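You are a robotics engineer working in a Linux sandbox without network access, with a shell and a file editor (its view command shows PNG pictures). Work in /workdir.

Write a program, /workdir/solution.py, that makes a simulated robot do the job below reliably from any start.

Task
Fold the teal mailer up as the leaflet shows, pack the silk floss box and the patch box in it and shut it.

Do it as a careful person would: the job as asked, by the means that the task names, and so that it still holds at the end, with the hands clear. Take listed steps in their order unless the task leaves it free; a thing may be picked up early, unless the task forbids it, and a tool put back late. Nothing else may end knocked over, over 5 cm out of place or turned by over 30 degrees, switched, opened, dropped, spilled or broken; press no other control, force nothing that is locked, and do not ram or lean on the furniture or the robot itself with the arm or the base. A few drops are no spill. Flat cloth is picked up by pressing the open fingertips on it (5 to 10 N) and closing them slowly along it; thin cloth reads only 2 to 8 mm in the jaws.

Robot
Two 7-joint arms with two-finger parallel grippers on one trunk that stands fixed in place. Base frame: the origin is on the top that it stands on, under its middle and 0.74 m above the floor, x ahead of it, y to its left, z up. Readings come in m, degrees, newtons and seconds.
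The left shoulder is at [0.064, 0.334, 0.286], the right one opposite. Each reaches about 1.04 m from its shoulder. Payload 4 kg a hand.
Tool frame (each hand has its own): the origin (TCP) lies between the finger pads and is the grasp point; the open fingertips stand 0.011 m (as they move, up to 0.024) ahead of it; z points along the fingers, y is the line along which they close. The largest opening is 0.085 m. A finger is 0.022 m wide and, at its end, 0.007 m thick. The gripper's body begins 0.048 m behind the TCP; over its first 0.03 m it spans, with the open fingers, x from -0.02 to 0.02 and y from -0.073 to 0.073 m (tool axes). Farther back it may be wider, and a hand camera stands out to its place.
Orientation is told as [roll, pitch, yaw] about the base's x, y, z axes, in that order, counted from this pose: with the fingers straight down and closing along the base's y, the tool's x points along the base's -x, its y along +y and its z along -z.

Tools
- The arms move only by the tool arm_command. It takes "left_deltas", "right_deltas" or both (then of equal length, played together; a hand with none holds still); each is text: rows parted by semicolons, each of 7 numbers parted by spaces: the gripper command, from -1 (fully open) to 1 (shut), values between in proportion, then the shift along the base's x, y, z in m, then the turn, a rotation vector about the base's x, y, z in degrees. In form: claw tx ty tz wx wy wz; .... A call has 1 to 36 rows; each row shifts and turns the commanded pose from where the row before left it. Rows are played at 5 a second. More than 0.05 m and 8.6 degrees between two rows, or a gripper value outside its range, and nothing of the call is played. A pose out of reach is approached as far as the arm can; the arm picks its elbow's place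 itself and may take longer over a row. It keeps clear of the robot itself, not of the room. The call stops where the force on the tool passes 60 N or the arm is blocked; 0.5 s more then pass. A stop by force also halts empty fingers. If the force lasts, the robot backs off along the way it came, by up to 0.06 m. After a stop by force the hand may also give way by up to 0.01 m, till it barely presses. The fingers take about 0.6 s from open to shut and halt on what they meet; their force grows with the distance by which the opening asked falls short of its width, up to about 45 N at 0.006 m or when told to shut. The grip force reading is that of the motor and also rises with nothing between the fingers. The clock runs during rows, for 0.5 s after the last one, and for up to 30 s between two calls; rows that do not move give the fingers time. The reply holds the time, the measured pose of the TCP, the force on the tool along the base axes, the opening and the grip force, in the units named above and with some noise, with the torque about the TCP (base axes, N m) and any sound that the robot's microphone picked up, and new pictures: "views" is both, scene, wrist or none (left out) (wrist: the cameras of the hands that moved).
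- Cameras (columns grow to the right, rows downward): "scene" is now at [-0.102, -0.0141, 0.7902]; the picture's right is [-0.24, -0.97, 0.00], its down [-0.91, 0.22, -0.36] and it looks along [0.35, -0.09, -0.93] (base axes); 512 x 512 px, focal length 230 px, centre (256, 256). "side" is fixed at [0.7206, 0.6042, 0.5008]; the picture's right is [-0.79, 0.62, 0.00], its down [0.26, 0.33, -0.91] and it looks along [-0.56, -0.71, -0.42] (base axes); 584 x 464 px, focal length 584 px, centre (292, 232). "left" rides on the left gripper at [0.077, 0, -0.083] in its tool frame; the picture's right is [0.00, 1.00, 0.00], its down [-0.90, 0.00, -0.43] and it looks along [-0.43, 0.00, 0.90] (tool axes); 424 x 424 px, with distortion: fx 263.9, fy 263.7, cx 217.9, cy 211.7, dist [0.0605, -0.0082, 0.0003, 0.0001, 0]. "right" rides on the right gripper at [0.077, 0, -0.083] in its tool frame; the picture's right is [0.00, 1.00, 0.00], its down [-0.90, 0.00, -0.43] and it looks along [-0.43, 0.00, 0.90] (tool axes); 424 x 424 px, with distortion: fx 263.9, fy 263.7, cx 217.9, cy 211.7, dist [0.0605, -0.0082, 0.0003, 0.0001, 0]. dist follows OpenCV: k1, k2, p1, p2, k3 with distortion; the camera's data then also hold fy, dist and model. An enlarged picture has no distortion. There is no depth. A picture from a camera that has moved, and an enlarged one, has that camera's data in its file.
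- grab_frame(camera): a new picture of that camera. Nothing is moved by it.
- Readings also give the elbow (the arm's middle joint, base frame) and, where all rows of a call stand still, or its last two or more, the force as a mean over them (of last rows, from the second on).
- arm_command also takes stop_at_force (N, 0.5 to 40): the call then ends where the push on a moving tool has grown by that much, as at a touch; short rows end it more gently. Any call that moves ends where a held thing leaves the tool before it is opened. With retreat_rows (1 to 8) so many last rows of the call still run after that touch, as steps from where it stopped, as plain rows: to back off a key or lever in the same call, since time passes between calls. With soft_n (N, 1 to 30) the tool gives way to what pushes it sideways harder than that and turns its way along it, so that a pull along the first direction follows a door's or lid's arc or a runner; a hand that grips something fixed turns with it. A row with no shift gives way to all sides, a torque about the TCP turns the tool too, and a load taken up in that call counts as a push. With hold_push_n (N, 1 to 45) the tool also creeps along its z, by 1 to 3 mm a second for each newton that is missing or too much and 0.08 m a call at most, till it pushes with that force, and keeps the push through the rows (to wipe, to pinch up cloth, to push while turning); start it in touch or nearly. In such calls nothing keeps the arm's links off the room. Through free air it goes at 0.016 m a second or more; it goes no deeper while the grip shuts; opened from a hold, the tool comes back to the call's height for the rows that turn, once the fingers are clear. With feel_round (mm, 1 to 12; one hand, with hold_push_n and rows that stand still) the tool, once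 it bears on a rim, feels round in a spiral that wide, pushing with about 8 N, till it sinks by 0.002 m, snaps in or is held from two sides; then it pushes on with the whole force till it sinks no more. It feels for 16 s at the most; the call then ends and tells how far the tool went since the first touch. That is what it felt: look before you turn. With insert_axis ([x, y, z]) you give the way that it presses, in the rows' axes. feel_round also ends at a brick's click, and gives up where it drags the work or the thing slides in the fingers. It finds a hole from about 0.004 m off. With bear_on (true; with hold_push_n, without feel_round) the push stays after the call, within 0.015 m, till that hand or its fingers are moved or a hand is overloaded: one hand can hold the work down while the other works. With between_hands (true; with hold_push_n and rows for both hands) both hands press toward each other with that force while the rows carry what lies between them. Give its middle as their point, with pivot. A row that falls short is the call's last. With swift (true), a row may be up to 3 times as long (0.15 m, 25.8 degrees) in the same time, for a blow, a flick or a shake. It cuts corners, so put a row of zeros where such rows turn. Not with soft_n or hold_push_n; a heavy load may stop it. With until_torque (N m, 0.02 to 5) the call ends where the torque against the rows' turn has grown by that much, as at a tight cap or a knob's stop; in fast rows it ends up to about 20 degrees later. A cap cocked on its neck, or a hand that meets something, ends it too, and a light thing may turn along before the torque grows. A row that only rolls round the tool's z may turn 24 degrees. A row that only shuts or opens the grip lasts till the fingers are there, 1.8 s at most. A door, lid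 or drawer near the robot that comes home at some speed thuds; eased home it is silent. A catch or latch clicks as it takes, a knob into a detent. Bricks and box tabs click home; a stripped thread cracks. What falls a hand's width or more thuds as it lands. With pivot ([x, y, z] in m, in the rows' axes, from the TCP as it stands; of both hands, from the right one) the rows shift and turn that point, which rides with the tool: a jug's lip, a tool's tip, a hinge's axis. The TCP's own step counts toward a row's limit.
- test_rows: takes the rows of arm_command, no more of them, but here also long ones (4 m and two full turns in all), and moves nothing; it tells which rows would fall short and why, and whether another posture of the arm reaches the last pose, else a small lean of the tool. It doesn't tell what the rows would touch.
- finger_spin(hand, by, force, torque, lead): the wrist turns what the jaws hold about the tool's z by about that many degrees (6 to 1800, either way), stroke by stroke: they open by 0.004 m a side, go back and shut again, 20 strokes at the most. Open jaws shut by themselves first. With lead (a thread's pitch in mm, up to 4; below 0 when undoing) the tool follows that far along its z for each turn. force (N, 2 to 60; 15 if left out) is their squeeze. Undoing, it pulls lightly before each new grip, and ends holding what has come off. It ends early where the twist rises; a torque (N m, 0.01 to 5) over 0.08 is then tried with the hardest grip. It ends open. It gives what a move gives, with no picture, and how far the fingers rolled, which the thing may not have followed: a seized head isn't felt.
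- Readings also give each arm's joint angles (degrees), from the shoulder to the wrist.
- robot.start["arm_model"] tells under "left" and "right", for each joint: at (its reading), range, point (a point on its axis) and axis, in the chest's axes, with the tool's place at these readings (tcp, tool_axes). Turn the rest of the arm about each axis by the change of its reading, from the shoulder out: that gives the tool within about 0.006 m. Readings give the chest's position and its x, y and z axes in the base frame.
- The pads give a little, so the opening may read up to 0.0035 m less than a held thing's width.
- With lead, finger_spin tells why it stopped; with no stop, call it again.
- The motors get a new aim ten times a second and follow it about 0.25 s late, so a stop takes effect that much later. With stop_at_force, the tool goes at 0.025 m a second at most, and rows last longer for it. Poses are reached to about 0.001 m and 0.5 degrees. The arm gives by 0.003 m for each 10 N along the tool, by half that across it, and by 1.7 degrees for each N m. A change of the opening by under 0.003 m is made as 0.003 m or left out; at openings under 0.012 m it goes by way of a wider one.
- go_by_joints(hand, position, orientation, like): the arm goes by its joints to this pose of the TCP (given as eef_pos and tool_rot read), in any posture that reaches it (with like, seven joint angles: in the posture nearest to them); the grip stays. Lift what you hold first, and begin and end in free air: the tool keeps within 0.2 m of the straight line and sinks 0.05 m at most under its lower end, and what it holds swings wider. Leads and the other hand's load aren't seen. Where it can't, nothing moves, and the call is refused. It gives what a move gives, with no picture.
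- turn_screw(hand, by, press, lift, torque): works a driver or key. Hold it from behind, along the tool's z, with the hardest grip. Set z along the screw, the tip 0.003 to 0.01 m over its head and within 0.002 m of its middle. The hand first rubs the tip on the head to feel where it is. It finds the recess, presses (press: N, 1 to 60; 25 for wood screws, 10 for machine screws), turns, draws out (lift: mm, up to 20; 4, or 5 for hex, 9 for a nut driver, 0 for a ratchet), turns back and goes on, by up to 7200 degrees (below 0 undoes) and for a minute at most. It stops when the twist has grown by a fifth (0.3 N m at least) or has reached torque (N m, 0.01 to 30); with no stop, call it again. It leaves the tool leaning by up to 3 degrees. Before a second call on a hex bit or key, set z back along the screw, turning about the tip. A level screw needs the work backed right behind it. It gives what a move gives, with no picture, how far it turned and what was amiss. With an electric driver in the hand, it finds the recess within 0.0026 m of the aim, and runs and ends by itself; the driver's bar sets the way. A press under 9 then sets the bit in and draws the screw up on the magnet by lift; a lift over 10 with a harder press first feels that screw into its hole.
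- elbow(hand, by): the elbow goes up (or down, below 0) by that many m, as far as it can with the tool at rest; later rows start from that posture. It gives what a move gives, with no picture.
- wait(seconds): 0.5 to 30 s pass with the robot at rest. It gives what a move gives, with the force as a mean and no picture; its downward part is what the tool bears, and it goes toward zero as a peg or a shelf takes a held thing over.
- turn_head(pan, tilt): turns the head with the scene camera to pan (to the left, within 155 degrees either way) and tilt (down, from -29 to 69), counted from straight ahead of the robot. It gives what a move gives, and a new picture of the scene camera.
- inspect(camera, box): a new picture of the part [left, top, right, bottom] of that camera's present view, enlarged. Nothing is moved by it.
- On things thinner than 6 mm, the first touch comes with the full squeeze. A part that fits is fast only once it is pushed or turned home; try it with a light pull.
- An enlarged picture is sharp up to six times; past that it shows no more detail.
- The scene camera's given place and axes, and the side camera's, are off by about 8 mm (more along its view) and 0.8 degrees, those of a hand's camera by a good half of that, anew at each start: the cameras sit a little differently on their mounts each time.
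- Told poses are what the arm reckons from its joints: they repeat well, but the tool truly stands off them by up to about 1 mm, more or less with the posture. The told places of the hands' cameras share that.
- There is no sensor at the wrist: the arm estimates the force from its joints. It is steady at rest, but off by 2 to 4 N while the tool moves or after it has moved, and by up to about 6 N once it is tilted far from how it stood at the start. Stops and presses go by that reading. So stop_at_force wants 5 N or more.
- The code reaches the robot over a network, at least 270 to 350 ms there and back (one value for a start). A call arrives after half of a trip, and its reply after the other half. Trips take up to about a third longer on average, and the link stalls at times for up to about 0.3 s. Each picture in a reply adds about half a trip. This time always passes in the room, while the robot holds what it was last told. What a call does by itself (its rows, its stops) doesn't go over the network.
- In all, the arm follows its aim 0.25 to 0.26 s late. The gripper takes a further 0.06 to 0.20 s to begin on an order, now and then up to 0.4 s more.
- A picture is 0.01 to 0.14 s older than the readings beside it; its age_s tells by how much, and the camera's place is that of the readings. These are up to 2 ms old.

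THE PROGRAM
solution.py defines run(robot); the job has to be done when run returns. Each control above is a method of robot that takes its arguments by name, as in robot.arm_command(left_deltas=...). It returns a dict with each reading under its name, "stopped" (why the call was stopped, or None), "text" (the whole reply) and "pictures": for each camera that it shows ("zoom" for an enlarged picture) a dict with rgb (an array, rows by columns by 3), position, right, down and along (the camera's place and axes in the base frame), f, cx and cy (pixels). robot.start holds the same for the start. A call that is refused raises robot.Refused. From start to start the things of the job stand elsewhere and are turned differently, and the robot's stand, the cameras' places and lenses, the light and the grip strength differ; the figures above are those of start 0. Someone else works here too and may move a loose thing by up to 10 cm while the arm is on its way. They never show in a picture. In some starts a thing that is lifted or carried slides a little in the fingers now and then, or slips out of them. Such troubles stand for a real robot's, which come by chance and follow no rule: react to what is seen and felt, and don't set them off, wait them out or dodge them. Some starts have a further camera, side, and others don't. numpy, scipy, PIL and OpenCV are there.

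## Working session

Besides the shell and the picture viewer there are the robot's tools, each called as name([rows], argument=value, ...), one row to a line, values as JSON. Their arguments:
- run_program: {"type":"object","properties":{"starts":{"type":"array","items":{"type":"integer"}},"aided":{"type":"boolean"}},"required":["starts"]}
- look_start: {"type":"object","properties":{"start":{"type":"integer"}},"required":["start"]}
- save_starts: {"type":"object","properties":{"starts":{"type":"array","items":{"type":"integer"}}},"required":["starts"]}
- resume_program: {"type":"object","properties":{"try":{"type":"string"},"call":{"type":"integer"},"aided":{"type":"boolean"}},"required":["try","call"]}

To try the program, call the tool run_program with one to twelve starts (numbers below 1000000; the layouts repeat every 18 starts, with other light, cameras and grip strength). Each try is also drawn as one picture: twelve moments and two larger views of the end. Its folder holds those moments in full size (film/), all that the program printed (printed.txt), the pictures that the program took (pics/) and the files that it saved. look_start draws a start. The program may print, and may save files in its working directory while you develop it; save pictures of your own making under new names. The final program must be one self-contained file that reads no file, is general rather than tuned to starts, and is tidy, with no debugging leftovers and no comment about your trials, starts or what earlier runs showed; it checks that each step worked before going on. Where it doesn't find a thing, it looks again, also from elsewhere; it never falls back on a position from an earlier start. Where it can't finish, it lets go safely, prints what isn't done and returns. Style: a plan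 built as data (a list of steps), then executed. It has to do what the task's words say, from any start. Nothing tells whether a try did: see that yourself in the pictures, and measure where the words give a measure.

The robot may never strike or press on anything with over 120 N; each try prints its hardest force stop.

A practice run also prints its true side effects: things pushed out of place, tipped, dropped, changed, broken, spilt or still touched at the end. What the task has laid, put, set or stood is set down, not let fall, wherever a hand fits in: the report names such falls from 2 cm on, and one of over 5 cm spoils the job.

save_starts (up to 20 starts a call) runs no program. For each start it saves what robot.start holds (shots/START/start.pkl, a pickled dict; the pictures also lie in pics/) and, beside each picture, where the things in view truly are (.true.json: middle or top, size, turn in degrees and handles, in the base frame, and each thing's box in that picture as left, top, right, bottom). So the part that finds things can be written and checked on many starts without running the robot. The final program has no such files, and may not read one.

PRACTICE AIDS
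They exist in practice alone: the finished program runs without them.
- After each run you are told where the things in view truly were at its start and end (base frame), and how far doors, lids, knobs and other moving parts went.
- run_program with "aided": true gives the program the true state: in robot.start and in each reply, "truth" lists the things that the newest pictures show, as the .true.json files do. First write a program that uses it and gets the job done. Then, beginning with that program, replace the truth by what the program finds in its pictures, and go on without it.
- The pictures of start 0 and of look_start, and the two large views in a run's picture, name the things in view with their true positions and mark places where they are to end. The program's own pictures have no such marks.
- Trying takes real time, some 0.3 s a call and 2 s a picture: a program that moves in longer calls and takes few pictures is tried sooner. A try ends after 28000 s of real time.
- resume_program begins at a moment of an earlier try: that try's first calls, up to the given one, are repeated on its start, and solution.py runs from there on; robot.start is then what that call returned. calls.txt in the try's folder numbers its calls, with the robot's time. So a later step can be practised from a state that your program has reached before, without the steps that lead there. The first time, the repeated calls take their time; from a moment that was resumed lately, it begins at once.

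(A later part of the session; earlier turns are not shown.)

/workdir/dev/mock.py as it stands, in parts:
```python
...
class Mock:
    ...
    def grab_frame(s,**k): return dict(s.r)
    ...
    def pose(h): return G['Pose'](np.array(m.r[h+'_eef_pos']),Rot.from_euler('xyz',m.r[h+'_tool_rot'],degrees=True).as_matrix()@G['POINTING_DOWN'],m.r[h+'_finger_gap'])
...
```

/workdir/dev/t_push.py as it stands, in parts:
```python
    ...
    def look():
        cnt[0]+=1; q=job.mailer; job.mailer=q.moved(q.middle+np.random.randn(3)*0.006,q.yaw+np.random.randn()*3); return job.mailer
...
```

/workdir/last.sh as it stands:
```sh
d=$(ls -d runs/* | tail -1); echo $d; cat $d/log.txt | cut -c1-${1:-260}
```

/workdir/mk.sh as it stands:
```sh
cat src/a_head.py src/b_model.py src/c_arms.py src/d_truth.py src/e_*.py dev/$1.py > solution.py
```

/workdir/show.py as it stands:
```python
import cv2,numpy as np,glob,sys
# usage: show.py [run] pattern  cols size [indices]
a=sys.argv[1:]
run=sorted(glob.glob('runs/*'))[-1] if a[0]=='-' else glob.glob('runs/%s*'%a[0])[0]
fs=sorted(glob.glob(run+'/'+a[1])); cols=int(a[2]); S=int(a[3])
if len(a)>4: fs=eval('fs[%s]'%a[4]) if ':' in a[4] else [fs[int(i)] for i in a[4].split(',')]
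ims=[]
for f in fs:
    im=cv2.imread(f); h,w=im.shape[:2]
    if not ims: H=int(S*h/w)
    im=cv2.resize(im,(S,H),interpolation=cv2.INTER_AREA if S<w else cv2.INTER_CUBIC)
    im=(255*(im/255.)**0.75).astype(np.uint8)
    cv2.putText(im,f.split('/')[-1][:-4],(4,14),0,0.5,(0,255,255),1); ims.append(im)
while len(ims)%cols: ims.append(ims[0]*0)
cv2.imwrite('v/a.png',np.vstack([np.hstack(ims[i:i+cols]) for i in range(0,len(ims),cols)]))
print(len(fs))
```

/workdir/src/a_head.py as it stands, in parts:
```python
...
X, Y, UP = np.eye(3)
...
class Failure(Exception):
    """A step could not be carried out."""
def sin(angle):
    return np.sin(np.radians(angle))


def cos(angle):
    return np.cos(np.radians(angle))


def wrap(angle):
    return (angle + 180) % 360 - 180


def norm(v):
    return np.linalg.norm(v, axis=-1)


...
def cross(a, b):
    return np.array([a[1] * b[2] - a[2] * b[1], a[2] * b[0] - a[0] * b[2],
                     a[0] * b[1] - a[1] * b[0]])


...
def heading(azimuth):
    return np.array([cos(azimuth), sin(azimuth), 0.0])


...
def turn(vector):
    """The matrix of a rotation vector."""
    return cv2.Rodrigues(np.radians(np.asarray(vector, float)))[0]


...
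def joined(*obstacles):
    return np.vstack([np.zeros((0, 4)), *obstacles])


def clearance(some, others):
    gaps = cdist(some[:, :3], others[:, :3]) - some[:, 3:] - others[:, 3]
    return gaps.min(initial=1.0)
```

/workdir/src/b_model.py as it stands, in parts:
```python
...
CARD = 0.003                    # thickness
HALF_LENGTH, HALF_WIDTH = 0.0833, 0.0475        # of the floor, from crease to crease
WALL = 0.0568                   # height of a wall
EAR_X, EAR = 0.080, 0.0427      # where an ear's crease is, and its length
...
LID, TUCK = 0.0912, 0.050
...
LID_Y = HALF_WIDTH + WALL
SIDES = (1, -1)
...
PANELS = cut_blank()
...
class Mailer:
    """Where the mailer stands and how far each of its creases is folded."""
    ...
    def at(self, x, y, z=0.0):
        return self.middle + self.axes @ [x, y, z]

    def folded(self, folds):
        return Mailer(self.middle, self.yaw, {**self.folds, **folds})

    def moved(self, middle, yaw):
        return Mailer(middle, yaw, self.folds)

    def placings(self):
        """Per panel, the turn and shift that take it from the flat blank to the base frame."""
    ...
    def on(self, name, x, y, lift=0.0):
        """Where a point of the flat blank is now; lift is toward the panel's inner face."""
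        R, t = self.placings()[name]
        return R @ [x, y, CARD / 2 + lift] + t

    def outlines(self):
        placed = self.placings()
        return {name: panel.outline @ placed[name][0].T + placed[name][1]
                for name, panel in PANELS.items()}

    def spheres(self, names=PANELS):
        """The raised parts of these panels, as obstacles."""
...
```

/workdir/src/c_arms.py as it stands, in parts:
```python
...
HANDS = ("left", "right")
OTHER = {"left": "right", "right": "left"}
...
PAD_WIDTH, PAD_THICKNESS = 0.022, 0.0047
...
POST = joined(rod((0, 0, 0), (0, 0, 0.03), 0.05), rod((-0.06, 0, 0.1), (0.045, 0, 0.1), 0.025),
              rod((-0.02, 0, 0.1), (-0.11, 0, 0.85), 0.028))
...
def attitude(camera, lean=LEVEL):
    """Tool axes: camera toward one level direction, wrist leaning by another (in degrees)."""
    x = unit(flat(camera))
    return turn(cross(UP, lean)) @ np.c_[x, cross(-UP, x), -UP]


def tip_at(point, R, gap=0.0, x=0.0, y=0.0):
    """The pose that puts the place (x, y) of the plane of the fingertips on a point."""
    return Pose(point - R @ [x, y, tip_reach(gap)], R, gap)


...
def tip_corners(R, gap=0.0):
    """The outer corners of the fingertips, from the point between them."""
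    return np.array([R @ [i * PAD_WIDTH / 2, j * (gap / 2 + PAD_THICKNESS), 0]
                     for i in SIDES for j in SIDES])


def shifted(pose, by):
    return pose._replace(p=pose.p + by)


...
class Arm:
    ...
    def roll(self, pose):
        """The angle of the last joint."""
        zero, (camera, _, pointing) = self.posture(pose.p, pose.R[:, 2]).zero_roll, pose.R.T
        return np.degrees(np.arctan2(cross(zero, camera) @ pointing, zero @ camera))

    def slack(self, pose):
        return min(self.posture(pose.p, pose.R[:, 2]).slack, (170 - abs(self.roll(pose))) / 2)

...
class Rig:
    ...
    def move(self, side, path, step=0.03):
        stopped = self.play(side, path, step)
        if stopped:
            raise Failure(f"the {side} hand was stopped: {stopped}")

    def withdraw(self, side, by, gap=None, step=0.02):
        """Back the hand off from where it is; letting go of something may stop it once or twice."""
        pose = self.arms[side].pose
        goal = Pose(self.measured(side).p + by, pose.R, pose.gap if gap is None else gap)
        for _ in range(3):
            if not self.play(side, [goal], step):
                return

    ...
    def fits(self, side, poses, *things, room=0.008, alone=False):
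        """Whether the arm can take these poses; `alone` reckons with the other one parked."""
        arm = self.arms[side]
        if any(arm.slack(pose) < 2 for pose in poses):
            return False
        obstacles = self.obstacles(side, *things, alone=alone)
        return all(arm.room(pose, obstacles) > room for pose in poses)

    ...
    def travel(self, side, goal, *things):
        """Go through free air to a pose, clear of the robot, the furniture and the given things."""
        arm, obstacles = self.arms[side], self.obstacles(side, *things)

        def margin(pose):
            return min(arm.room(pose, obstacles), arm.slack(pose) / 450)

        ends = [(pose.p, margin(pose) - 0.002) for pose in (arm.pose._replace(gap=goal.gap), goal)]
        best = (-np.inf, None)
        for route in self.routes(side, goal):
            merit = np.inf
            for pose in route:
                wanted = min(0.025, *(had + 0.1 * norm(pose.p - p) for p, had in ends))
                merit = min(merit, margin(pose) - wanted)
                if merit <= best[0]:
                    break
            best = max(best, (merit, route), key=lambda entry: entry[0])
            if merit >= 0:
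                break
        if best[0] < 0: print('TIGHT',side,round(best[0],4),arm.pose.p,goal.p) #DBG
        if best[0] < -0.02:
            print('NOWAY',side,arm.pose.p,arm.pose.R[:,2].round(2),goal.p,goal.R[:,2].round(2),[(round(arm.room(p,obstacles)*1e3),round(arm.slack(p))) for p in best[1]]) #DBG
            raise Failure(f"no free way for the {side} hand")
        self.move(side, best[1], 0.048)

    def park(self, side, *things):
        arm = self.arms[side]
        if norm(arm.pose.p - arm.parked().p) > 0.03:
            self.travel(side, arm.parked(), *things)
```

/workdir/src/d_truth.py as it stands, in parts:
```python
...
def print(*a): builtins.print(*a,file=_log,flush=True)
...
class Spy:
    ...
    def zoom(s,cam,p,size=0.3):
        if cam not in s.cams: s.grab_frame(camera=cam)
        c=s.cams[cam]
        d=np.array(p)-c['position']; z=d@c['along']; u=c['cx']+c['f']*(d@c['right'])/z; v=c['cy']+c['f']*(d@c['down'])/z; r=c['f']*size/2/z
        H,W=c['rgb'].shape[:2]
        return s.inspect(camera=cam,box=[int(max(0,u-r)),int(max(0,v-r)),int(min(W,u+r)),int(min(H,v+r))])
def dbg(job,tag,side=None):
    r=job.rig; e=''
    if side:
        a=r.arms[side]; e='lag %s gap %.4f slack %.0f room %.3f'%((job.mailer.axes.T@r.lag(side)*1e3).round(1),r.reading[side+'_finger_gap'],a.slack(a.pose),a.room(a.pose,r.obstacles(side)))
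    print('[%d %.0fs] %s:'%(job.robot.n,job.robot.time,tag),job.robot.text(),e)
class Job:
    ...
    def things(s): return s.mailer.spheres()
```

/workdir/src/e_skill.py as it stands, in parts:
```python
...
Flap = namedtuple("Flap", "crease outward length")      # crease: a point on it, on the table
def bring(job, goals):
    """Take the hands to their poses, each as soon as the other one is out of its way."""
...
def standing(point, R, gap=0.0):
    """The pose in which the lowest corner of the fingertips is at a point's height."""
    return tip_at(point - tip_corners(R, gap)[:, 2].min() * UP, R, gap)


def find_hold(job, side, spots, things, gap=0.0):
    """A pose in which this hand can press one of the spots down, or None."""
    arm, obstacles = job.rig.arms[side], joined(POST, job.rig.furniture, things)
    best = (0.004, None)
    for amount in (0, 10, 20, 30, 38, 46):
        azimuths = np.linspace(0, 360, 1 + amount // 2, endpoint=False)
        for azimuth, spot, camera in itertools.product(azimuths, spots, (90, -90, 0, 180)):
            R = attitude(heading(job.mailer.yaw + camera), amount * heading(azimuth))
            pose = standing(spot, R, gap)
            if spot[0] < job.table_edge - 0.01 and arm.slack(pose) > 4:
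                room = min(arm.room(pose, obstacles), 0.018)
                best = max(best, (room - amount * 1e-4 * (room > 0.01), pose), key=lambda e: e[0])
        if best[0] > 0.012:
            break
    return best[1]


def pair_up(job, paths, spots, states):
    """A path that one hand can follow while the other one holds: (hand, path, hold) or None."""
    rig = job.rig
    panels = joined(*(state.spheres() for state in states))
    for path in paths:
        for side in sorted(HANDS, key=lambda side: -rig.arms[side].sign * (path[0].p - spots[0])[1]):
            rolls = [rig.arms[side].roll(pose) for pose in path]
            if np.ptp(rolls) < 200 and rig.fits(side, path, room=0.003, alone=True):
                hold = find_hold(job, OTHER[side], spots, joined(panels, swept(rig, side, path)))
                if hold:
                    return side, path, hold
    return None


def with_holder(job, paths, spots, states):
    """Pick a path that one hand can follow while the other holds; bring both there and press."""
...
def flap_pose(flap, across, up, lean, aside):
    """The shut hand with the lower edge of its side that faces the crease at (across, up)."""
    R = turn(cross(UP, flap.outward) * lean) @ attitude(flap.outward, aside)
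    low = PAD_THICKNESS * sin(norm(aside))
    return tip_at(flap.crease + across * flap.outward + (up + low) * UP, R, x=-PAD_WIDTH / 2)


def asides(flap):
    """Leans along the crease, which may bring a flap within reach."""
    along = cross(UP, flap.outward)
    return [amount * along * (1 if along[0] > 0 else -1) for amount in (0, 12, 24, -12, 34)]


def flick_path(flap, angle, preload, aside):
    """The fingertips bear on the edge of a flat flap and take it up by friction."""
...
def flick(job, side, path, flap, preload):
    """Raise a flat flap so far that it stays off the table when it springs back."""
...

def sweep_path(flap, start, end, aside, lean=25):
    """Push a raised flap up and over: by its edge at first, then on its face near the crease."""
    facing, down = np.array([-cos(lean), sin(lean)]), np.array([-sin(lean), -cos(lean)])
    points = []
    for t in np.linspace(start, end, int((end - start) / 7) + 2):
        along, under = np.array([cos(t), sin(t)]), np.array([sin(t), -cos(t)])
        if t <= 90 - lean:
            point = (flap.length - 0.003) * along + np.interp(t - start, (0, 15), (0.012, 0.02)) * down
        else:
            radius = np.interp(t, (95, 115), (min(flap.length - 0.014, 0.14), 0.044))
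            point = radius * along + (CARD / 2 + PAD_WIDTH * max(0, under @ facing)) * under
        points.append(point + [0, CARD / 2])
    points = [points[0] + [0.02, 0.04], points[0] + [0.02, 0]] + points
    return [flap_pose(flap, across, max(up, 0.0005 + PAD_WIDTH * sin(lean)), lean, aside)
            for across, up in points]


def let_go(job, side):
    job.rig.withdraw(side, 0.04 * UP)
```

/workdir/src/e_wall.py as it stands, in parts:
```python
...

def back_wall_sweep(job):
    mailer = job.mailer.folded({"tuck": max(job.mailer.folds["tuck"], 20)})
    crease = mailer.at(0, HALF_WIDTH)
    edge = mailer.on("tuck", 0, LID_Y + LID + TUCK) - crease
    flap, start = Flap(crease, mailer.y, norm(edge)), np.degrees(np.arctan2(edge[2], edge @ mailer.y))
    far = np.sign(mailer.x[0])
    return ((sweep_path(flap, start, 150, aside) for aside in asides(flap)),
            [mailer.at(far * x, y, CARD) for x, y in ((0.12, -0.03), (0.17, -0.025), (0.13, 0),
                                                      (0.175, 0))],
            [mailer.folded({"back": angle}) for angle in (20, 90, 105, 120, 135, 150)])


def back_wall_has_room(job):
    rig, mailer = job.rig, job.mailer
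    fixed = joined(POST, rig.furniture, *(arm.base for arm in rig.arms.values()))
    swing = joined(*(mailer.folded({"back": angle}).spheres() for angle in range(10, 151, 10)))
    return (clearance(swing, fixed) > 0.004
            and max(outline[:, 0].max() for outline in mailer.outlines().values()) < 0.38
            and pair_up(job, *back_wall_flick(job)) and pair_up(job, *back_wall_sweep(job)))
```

```bash
cd /workdir && python3 - <<'E'
p='src/e_skill.py'; s=open(p).read()
a=s.index("def sweep_path"); b=s.index("def let_go")
s=s[:a]+'''def bearing_pose(flap, edge, angle, depth, lean, aside):
    """The shut hand behind a panel that stands at an angle, its tip so far in from the edge.

    `edge` is (across, up) of that edge on the panel's outer face, from the flap's crease."""
    slope = max(angle, 90 - lean)
    across, up = (edge - depth * np.array([cos(slope), sin(slope)])
                  + PAD_WIDTH * max(0, -sin(angle + lean)) * np.array([sin(angle), -cos(angle)]))
    return flap_pose(flap, across, max(up, 0.0005 + PAD_WIDTH * sin(lean)), lean, aside)


def from_outside(flap, path):
    return [shifted(path[0], 0.02 * flap.outward + up * UP) for up in (0.04, 0)] + path


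def sweep_path(flap, start, end, aside, lean=25):
    """Push a raised flap up and over."""
    return from_outside(flap, [
        bearing_pose(flap, np.array([flap.length * cos(t) + CARD / 2 * sin(t),
                                     flap.length * sin(t) + CARD / 2 * (1 - cos(t))]),
                     t, 0.013, lean, aside)
        for t in np.linspace(start, end, int((end - start) / 8) + 2)])


'''+s[b:]
open(p,'w').write(s)
p='src/e_wall.py'; s=open(p).read()
a=s.index("def back_wall_sweep"); b=s.index("def back_wall_has_room")
s=s[:a]+'''def lid_swing_path(mailer, aside, lean=25):
    """Swing lid and back wall up by the tuck flap; the tip slides outward, or the lid buckles."""
    flap, path = Flap(mailer.at(0, HALF_WIDTH), mailer.y, WALL), []
    for t in (0, 5, 10, *range(15, 126, 10)):
        give = min(t, 13)
        folds = {"back": mailer.folds["back"] * (1 - t / 125) + t, "lid": mailer.folds["lid"] + give,
                 "tuck": max(mailer.folds["tuck"], 20) + 0.7 * give}
        edge = mailer.folded(folds).on("tuck", 0, LID_Y + LID + TUCK, -CARD / 2) - flap.crease
        path.append(bearing_pose(flap, np.array([edge @ mailer.y, edge[2]]), sum(folds.values()),
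                                 np.interp(t, (0, 10, 125), (0.012, 0.028, 0.014)), lean, aside))
    return from_outside(flap, path)


def back_wall_sweep(job):
    mailer = job.mailer
    flap, far = Flap(mailer.at(0, HALF_WIDTH), mailer.y, WALL), np.sign(mailer.x[0])
    return ((lid_swing_path(mailer, aside) for aside in asides(flap)),
            [mailer.at(far * x, y, CARD) for x, y in ((0.12, -0.03), (0.17, -0.025), (0.13, 0),
                                                      (0.175, 0))],
            [mailer.folded({"back": angle}) for angle in (20, 90, 105, 120, 135, 150)])


'''+s[b:]
open(p,'w').write(s)
E
cat > dev/e6.py <<'E'
def run(robot):
    job=Job(robot); rig=job.rig; job.table_edge=0.28
    m=job.look(); dbg(job,'rest')
    side,path=with_holder(job,*back_wall_sweep(job))
    n=len(path)
    for k in range(1,n,3):
        rig.move(side,path[k:k+3],0.025); dbg(job,'sweep',side)
    rig.move(side,path[-2:5:-1],0.04); m=job.look(); dbg(job,'rest')
    flap=Flap(m.at(0,HALF_WIDTH),m.y,WALL)
    path=next(p for p in (sweep_path(flap,m.folds['back']-5,150,a,35) for a in asides(flap)) if rig.fits(side,p,room=0.003))
    rig.travel(side,path[1],job.things()); n=len(path)
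    for k in range(2,n,2):
        rig.move(side,path[k:k+2],0.008); dbg(job,'sweep',side)
    job.robot.zoom('side',m.at(0,0,0.05),0.5)
    rig.move(side,path[-2:0:-1],0.02); let_go(job,OTHER[side]); dbg(job,'rest')
    job.robot.zoom('side',m.at(0,0,0.05),0.5)
E
sh mk.sh e6
```

```text
(no output)
```

resume_program(try="029_start9", call=16, aided=true)

```text
start 9: the program ran to its end; ended at 88 s after 24 calls; force stops 0; side effects: none; picture: runs/030_start9/film.png
truly, at the start (base frame, m): teal mailer middle [0.107, 0.148, 0.002], turned -175.0 degrees; silk floss box middle [0.166, -0.272, 0.008], turned -117.0 degrees; teal mailer inside top [0.107, 0.144, 0.003], turned -175.0 degrees; patch box middle [0.184, 0.39, 0.008], turned -107.0 degrees; teal mailer left inner wall middle [0.281, 0.162, 0.002], turned to -0.0 degrees (shut 90.0, open 0.0); teal mailer left wall top middle [0.25, 0.159, 0.002], turned to -0.0 degrees (shut 90.0, open 0.0); teal mailer left back ear middle [0.213, 0.082, 0.002], turned to 0.0 degrees (shut 90.0, open 0.0); teal mailer left outer wall middle [0.219, 0.157, 0.002], turned to -0.0 degrees (shut 90.0, open 0.0); teal mailer left lid wing middle [0.211, 0.006, 0.002], turned to 0.0 degrees (shut 90.0, open 0.0); teal mailer left front ear middle [0.201, 0.23, 0.002], turned to -0.0 degrees (shut 90.0, open 0.0); teal mailer back wall middle [0.113, 0.072, 0.002], turned to -0.0 degrees (shut 90.0, open 0.0)
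truly, at the end (base frame, m): teal mailer middle [0.125, 0.167, 0.002], turned -149.0 degrees; silk floss box middle [0.166, -0.272, 0.008], turned -117.0 degrees; teal mailer inside top [0.127, 0.164, 0.003], turned -149.0 degrees; patch box middle [0.184, 0.39, 0.008], turned -107.0 degrees; teal mailer back wall middle [0.152, 0.12, 0.029], turned to 75.9 degrees (shut 90.0, open 0.0); teal mailer lid middle [0.161, 0.106, 0.102], turned to 1.1 degrees (shut 90.0, open 0.0); teal mailer left inner wall middle [0.275, 0.257, 0.002], turned to 0.5 degrees (shut 90.0, open 0.0); teal mailer left wall top middle [0.248, 0.241, 0.002], turned to -0.5 degrees (shut 90.0, open 0.0); teal mailer left outer wall middle [0.221, 0.225, 0.002], turned to -0.0 degrees (shut 90.0, open 0.0); teal mailer left front ear middle [0.173, 0.283, 0.002], turned to 0.6 degrees (shut 90.0, open 0.0); teal mailer left back ear middle [0.239, 0.172, 0.028], turned to -0.9 degrees (shut 90.0, open 0.0); teal mailer left lid wing middle [0.241, 0.153, 0.102], turned to 0.3 degrees (shut 90.0, open 0.0); teal mailer right lid wing middle [0.081, 0.059, 0.102], turned to 0.4 degrees (shut 90.0, open 0.0); teal mailer right back ear middle [0.066, 0.069, 0.028], turned to -0.9 degrees (shut 90.0, open 0.0); teal mailer tuck flap middle [0.163, 0.102, 0.17], turned to 27.9 degrees (shut 90.0, open 0.0); teal mailer right outer wall middle [0.028, 0.11, 0.002], turned to 0.0 degrees (shut 90.0, open 0.0)
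truly, parts that move: teal mailer left inner wall turns from 90 (shut) to 0 (open) degrees: -0 at the start, -0 to 1 on the way, 0.5 at the end; teal mailer left wall top turns from 90 (shut) to 0 (open) degrees: -0 at the start, -0.8 to -0 on the way, -0.5 at the end; teal mailer left back ear turns from 90 (shut) to 0 (open) degrees: 0 at the start, -7.5 to 0.4 on the way, -0.9 at the end; teal mailer left outer wall turns from 90 (shut) to 0 (open) degrees: -0 at the start, -0.3 to 0.4 on the way, -0 at the end; teal mailer left lid wing turns from 90 (shut) to 0 (open) degrees: 0 at the start, 0 to 0.4 on the way, 0.3 at the end; teal mailer left front ear turns from 90 (shut) to 0 (open) degrees: -0 at the start, -0 to 0.7 on the way, 0.6 at the end; teal mailer back wall turns from 90 (shut) to 0 (open) degrees: -0 at the start, -0.1 to 140.2 on the way, 75.9 at the end; teal mailer lid turns from 90 (shut) to 0 (open) degrees: 0 at the start, 0 to 13.9 on the way, 1.1 at the end
```

```bash
cd /workdir && sh last.sh; python3 show.py - 'pics/*zoom.png' 3 400; head -20 runs/029_start9/calls.txt | tr '\n' ';'
```

```text
runs/030_start9
[0 49s] rest: tuck=27 | [0.127, 0.163, 0.002] -148  
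hold right [-0.17   -0.025   0.0051] [-0.17  0.   -0.98] [ 0.8  0.5 -0.1] [-0.22  0.36 -0.91]
[5 59s] sweep: back=4 lid=4 tuck=34 | [0.127, 0.163, 0.002] -148  lag [-0.1  0.6  0.2] gap 0.0000 slack 14 room 0.076
[6 61s] sweep: back=22 lid=14 tuck=39 | [0.126, 0.165, 0.004] -148 1 lag [0.2 0.6 0.1] gap 0.0000 slack 18 room 0.145
[7 63s] sweep: back=54 lid=13 tuck=36 | [0.126, 0.165, 0.002] -148  lag [ 0.1 -0.2 -0.2] gap 0.0000 slack 25 room 0.134
[8 65s] sweep: back=86 lid=11 tuck=35 | [0.126, 0.165, 0.002] -149  lag [-0.6  0.   0.6] gap 0.0000 slack 27 room 0.110
[9 67s] sweep: back=118 lid=9 tuck=30 | [0.126, 0.165, 0.002] -149  lag [-0.3 -0.4  0.4] gap 0.0000 slack 22 room 0.049
[10 69s] sweep: back=128 lid=8 tuck=30 | [0.126, 0.165, 0.002] -149  lag [-0.5  0.1  0.3] gap 0.0000 slack 20 room 0.033
[11 72s] rest: back=61 tuck=28 | [0.126, 0.165, 0.002] -149  
[13 75s] sweep: back=70 tuck=28 | [0.126, 0.165, 0.002] -149  lag [ 0.1 -0.1 -0.1] gap 0.0000 slack 17 room 0.058
[14 76s] sweep: back=80 tuck=28 | [0.126, 0.165, 0.002] -149  lag [-0.7 -0.4  0.2] gap 0.0000 slack 18 room 0.062
[15 77s] sweep: back=94 tuck=28 | [0.126, 0.165, 0.002] -149  lag [-0.4 -0.   0.1] gap 0.0000 slack 19 room 0.063
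[16 78s] sweep: back=109 tuck=28 | [0.126, 0.166, 0.002] -149  lag [-0.7  0.3  0.4] gap 0.0000 slack 19 room 0.060
[17 80s] sweep: back=123 tuck=28? | [0.126, 0.166, 0.002] -149  lag [-0.4  0.6  1.1] gap 0.0000 slack 18 room 0.055
[18 81s] sweep: back=137 tuck=28? be+=-2 be-=-2 | [0.125, 0.166, 0.002] -149  lag [-0.5  1.3  2.2] gap 0.0000 slack 18 room 0.047
[19 82s] sweep: back=139 tuck=28? be+=-5 be-=-5 | [0.125, 0.167, 0.002] -149  lag [-0.3  0.9  3.9] gap 0.0000 slack 18 room 0.044
[23 88s] rest: back=76 tuck=28 | [0.125, 0.167, 0.002] -149  
2
1 6.1 s arm_command;2 10.9 s arm_command;3 14.1 s arm_command;4 15.6 s arm_command;5 17.8 s arm_command;6 22.8 s arm_command;7 24.2 s arm_command;8 30.1 s arm_command;9 36.5 s arm_command;10 37.5 s arm_command;11 39.1 s arm_command;12 40.8 s arm_command;13 42.8 s arm_command;14 46.2 s arm_command;15 47.4 s arm_command;16 48.9 s arm_command;17 53.3 s arm_command;18 54.8 s arm_command;19 55.8 s arm_command;20 57.5 s arm_command;
```

```bash
cd /workdir && cat > src/f_carry.py <<'E'
# ---------------------------------------------------------------- drawing the mailer by its lid

TUCK_END = LID_Y + LID + TUCK
SIDE_PLACES = {s: Mailer([0.19, s * 0.03, 0], 90 - s * 30) for s in SIDES}


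def pinch_pose(mailer, name, x, y, facing, gap, slant=0):
    """The hand astride a panel, from its free edge, with the fingertips at its point (x, y)."""
    R = mailer.placings()[name][0]
    normal, inward = facing * R[:, 2], -turn(slant * R[:, 2]) @ R @ PANELS[name].outward
    return tip_at(mailer.on(name, x, y), np.c_[cross(normal, inward), normal, inward], gap)


def mailer_room(job, mailer):
    """How well the mailer keeps off the robot and the furniture."""
    rig = job.rig
    reach = max(outline[:, 0].max() for outline in mailer.outlines().values())
    return min(clearance(mailer.spheres(), joined(POST, *(arm.base for arm in rig.arms.values()))),
               0.385 - reach)


def mailer_route(job, goal):
    """Places on the way to a goal, for the mailer to pass the post as widely as it can."""
    mailer, spin = job.mailer, wrap(goal.yaw - job.mailer.yaw)
    way = goal.middle - mailer.middle
    shares = np.linspace(0, 1, int(max(abs(spin) / 8, norm(way) / 0.02)) + 3)
    routes = [[mailer.moved(mailer.middle + k ** delay * way + bulge * sin(180 * k) * X,
                            mailer.yaw + k * spin) for k in shares]
              for delay in (1, 2, 4) for bulge in (0, 0.02, -0.02)]
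    return max(routes, key=lambda route: min(0.015, *(mailer_room(job, m) for m in route[1:-1])))


def draw_to(job, goal):
    """Take the standing lid by its tuck flap and slide the mailer to a place."""
    rig, route = job.rig, mailer_route(job, goal)
    busy = sorted(HANDS, key=lambda side: norm(rig.arms[side].pose.p - job.mailer.middle))
    for side, facing in itertools.product(busy, SIDES):
        path = [pinch_pose(mailer, "tuck", 0, TUCK_END - 0.025, facing, 0) for mailer in route]
        before, after = (pinch_pose(mailer, "tuck", 0, TUCK_END - 0.025, facing, 0.05)
                         for mailer in (route[0], route[-1]))
        above = shifted(before, -0.05 * before.R[:, 2])
        rolls = [rig.arms[side].roll(pose) for pose in path]
        if abs(np.diff(rolls)).max() < 90 and rig.fits(side, [above] + path, alone=True):
            print('draw',side,round(min(mailer_room(job,m) for m in route),3)) #DBG
            bring(job, {side: above})
            rig.park(OTHER[side], job.things())
            rig.move(side, [before, path[0], path[0], path[0]])
            rig.move(side, path, 0.015)
            rig.withdraw(side, after.p - path[-1].p, after.gap)
            rig.withdraw(side, -0.05 * after.R[:, 2])
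            job.mailer = route[-1]
            return
    raise Failure("no hand can draw the mailer to its place")


E
cat > src/g_front.py <<'E'
# ---------------------------------------------------------------- the front wall and the ears

def front_flap(mailer, x):
    return Flap(mailer.at(x, -HALF_WIDTH), -mailer.y, 0.056)


def front_wall_flick(job, x):
    mailer, flap = job.mailer, front_flap(job.mailer, x)
    return ((flick_path(flap, 60, 0.011, aside) for aside in asides(flap)),
            [mailer.at(x + dx, y, CARD) for dx in (0, 0.012, -0.012) for y in (0.0, 0.015)], [mailer])


def front_wall_sweep(job, end):
    mailer = job.mailer
    return ((sweep_path(flap, mailer.folds["front"], end, aside)
             for flap in (front_flap(mailer, x) for x in (0.03, -0.03)) for aside in asides(flap)),
            [mailer.at(s * x, 0, CARD) for x in (0.125, 0.17) for s in SIDES],
            [mailer.folded({"front": angle}) for angle in (60, 90, 120, 150)])


def ear_path(mailer, wall, s, lean, end):
    """The shut fingertips push an ear round, till it nearly lies against its wall."""
    name, y = (wall + " ear", s), (HALF_WIDTH + 0.028) * (1 if wall == "back" else -1)
    R = attitude(-mailer.y + s * mailer.x, lean)
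    fingers = np.vstack([tip_corners(R) - back * R[:, 2] for back in (0, 0.017)])
    path = []
    for t in np.linspace(mailer.folds[name], end, 14):
        now = mailer.folded({name: t})
        inward = now.placings()[name][0][:, 2]
        first = fingers[np.argmax(fingers @ inward)]
        touch = now.on(name, s * (EAR_X + 0.029), y, -CARD / 2)
        path.append(tip_at(touch - (first @ inward) * inward, R))
    return path


E
cat > /tmp/t4.py <<'E'
import sys,time,os,glob; sys.path.insert(0,'/workdir/dev'); os.chdir('/tmp')
from mock import *
for f in sorted(glob.glob('/workdir/src/*.py')): exec(open(f).read())
P=builtins.print
m=Mock(9); job=Job(m); rig=job.rig; job.table_edge=0.28
for h in HANDS: rig.arms[h].pose=rig.arms[h].pose._replace(gap=0)
job.mailer=Mailer([0.125,0.167,0],-149,{'back':76,'tuck':28})
for s in SIDES:
    r=mailer_route(job,SIDE_PLACES[s]); P(s,[round(mailer_room(job,q)*1e3) for q in r])
for x,y,yaw in ((0.19,0,90),(0.19,0.03,120),(0.19,-0.03,60),(0.19,0.03,60),(0.19,-0.03,120)):
    job.mailer=Mailer([x,y,0],yaw,{'back':76,'tuck':28}); P(x,y,yaw,mailer_room(job,job.mailer))
    for xx in (0.03,-0.03):
        r=pair_up(job,*front_wall_flick(job,xx)); P('  flick',r and (r[0],r[1][0].R[:,2].round(2),r[2].R[:,2].round(2)))
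    job.mailer=job.mailer.folded({'front':27})
    r=pair_up(job,*front_wall_sweep(job,160)); P('  sweep',r and (r[0],r[1][0].R[:,2].round(2),r[2].p,r[2].R[:,2].round(2)))
E
python3 /tmp/t4.py
```

```text
1 [19, 19, 20, 24, 31, 40, 36, 35, 39, 45, 48, 47, 45, 42, 39, 36, 32, 27, 22, 17, 11]
-1 [19, 23, 29, 39, 51, 55, 52, 51, 51, 52, 40, 27, 16, 11]
0.19 0 90 0.04412411102062123
  flick ('right', array([ 0.,  0., -1.]), array([-0.36, -0.62, -0.69]))
  flick ('right', array([ 0.,  0., -1.]), array([-0.36, -0.62, -0.69]))
  sweep ('right', array([-0.42,  0.  , -0.91]), array([0.1921, 0.1664, 0.0289]), array([-0.09,  0.15, -0.98]))
0.19 0.03 120 0.03983361472763792
  flick ('left', array([-0.1 ,  0.18, -0.98]), array([-0.5 ,  0.36, -0.79]))
  flick ('left', array([ 0.,  0., -1.]), array([-0.35,  0.35, -0.87]))
  sweep ('right', array([-0.37, -0.21, -0.91]), array([0.0882, 0.1727, 0.0251]), array([ 0.69,  0.19, -0.69]))
0.19 -0.03 60 0.039928214705342656
  flick ('right', array([ 0.,  0., -1.]), array([-0.35, -0.35, -0.87]))
  flick ('right', array([-0.1 , -0.18, -0.98]), array([-0.5 , -0.36, -0.79]))
  sweep ('right', array([-0.37,  0.21, -0.91]), array([ 0.1071, -0.1736,  0.0277]), array([-0.09, -0.15, -0.98]))
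0.19 0.03 60 0.01059433957827375
  flick ('right', array([ 0.,  0., -1.]), array([-0.35, -0.35, -0.87]))
  flick ('right', array([ 0.,  0., -1.]), array([-0.35, -0.35, -0.87]))
  sweep ('right', array([-0.37,  0.21, -0.91]), array([ 0.105 , -0.1172,  0.0272]), array([ 0.,  0., -1.]))
0.19 -0.03 120 0.010858285693429968
  flick ('left', array([ 0.,  0., -1.]), array([-0.35,  0.35, -0.87]))
  flick ('left', array([ 0.,  0., -1.]), array([-0.35,  0.35, -0.87]))
  sweep ('right', array([-0.37, -0.21, -0.91]), array([0.1029, 0.1136, 0.0289]), array([ 0.09,  0.15, -0.98]))
```

```bash
cd /workdir && python3 - <<'E'
p='src/f_carry.py'; s=open(p).read()
s=s.replace("Mailer([0.19, s * 0.03, 0], 90 - s * 30)","Mailer([0.19, -s * 0.03, 0], 90 - s * 30)")
open(p,'w').write(s)
p='src/e_skill.py'; s=open(p).read()
a=s.index("    best = (0.004, None)"); b=s.index("def pair_up")
s=s[:a]+'''    best = (-np.inf, None)
    for amount in (0, 10, 18, 26, 35):
        if best[0] > 0.012 - amount * 3e-4:
            break
        azimuths = np.linspace(0, 360, 1 + int(amount * 0.7), endpoint=False)
        for azimuth, spot, camera in itertools.product(azimuths, spots, (90, -90, 0, 180)):
            R = attitude(heading(job.mailer.yaw + camera), amount * heading(azimuth))
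            pose = standing(spot, R, gap)
            if spot[0] < job.table_edge - 0.01 and arm.slack(pose) > 4:
                room = min(arm.room(pose, obstacles), 0.012)
                if room > 0.002:
                    best = max(best, (room - amount * 3e-4, pose), key=lambda entry: entry[0])
    return best[1]


'''+s[b:]
open(p,'w').write(s)
E
python3 /tmp/t4.py | tail -20 | head -12
cat > dev/e9.py <<'E'
def run(robot):
    job=Job(robot); rig=job.rig; job.table_edge=0.28
    job.robot.grab_frame(camera='side'); m=job.look(); dbg(job,'start')
    draw_to(job,SIDE_PLACES[-1]); job.robot.zoom('side',job.mailer.at(0,0,0.05),0.5); m=job.look(); dbg(job,'drawn')
    for h in HANDS: rig.arms[h].pose=rig.arms[h].pose._replace(gap=0)
    side,path=with_holder(job,*front_wall_flick(job,0.03)); flick(job,side,path,front_flap(m,0.03),0.011); let_go(job,OTHER[side])
    m=job.look(); dbg(job,'rest')
    side,path=with_holder(job,*front_wall_sweep(job,170)); n=len(path)
    rig.move(side,path[1:n-6],0.015); dbg(job,'sweep',side)
    for k in range(n-6,n,2):
        rig.move(side,path[k:k+2],0.008); dbg(job,'sweep',side)
    job.robot.zoom('side',m.at(0,0,0.05),0.5)
    rig.move(side,path[-2:8:-1],0.02); rig.withdraw(side,-0.02*m.y+0.05*UP); let_go(job,OTHER[side]); dbg(job,'rest')
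    job.robot.zoom('side',m.at(0,0,0.05),0.5)
E
sed -i 's/cat src.a_head.*e_\*.py/cat src\/*.py/' mk.sh; cat mk.sh; sh mk.sh e9; tail -2 runs/030_start9/calls.txt
```

```text
0.19 0 90 0.04412411102062123
  flick ('right', array([ 0.,  0., -1.]), array([-0.18, -0.25, -0.95]))
  flick ('right', array([ 0.,  0., -1.]), array([-0.24, -0.37, -0.9 ]))
  sweep ('right', array([-0.42,  0.  , -0.91]), array([0.193 , 0.167 , 0.0288]), array([-0.12,  0.12, -0.98]))
0.19 0.03 120 0.03983361472763792
  flick ('left', array([-0.1 ,  0.18, -0.98]), array([-0.  , -0.17, -0.98]))
  flick ('left', array([ 0.,  0., -1.]), array([-0.35,  0.27, -0.9 ]))
  sweep ('left', array([-0.37, -0.21, -0.91]), array([0.102 , 0.1742, 0.0289]), array([ 0.12,  0.12, -0.98]))
0.19 -0.03 60 0.039928214705342656
  flick ('right', array([ 0.,  0., -1.]), array([-0.35, -0.27, -0.9 ]))
  flick ('right', array([-0.1 , -0.18, -0.98]), array([ 0.  ,  0.17, -0.98]))
  sweep ('right', array([-0.37,  0.21, -0.91]), array([ 0.108 , -0.1742,  0.0282]), array([-0.12, -0.12, -0.98]))
cat src/*.py dev/$1.py > solution.py
39 87.6 s arm_command
40 88.0 s inspect
```

```bash
cd /workdir && ls && wc -l src/*.py dev/*.py && cat mk.sh last.sh && cat dev/e9.py
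```

```text
dev
last.sh
mk.sh
pics
runs
shots
show.py
solution.py
src
start0
v
   85 src/a_head.py
  113 src/b_model.py
  260 src/c_arms.py
   50 src/d_truth.py
  141 src/e_push.py
  135 src/e_skill.py
   46 src/e_wall.py
   55 src/f_carry.py
   35 src/g_front.py
   32 dev/e1.py
   17 dev/e2.py
   33 dev/e3.py
   15 dev/e4.py
   14 dev/e5.py
   16 dev/e6.py
   24 dev/e7.py
   19 dev/e8.py
   14 dev/e9.py
   39 dev/kin.py
   75 dev/lib0.py
   74 dev/lib1.py
   33 dev/mock.py
   14 dev/rect.py
   10 dev/t.py
   12 dev/t_push.py
   22 dev/tab.py
 1383 total
cat src/*.py dev/$1.py > solution.py
d=$(ls -d runs/* | tail -1); echo $d; cat $d/log.txt | cut -c1-${1:-260}
def run(robot):
    job=Job(robot); rig=job.rig; job.table_edge=0.28
    job.robot.grab_frame(camera='side'); m=job.look(); dbg(job,'start')
    draw_to(job,SIDE_PLACES[-1]); job.robot.zoom('side',job.mailer.at(0,0,0.05),0.5); m=job.look(); dbg(job,'drawn')
    for h in HANDS: rig.arms[h].pose=rig.arms[h].pose._replace(gap=0)
    side,path=with_holder(job,*front_wall_flick(job,0.03)); flick(job,side,path,front_flap(m,0.03),0.011); let_go(job,OTHER[side])
    m=job.look(); dbg(job,'rest')
    side,path=with_holder(job,*front_wall_sweep(job,170)); n=len(path)
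    rig.move(side,path[1:n-6],0.015); dbg(job,'sweep',side)
    for k in range(n-6,n,2):
        rig.move(side,path[k:k+2],0.008); dbg(job,'sweep',side)
    job.robot.zoom('side',m.at(0,0,0.05),0.5)
    rig.move(side,path[-2:8:-1],0.02); rig.withdraw(side,-0.02*m.y+0.05*UP); let_go(job,OTHER[side]); dbg(job,'rest')
    job.robot.zoom('side',m.at(0,0,0.05),0.5)
```

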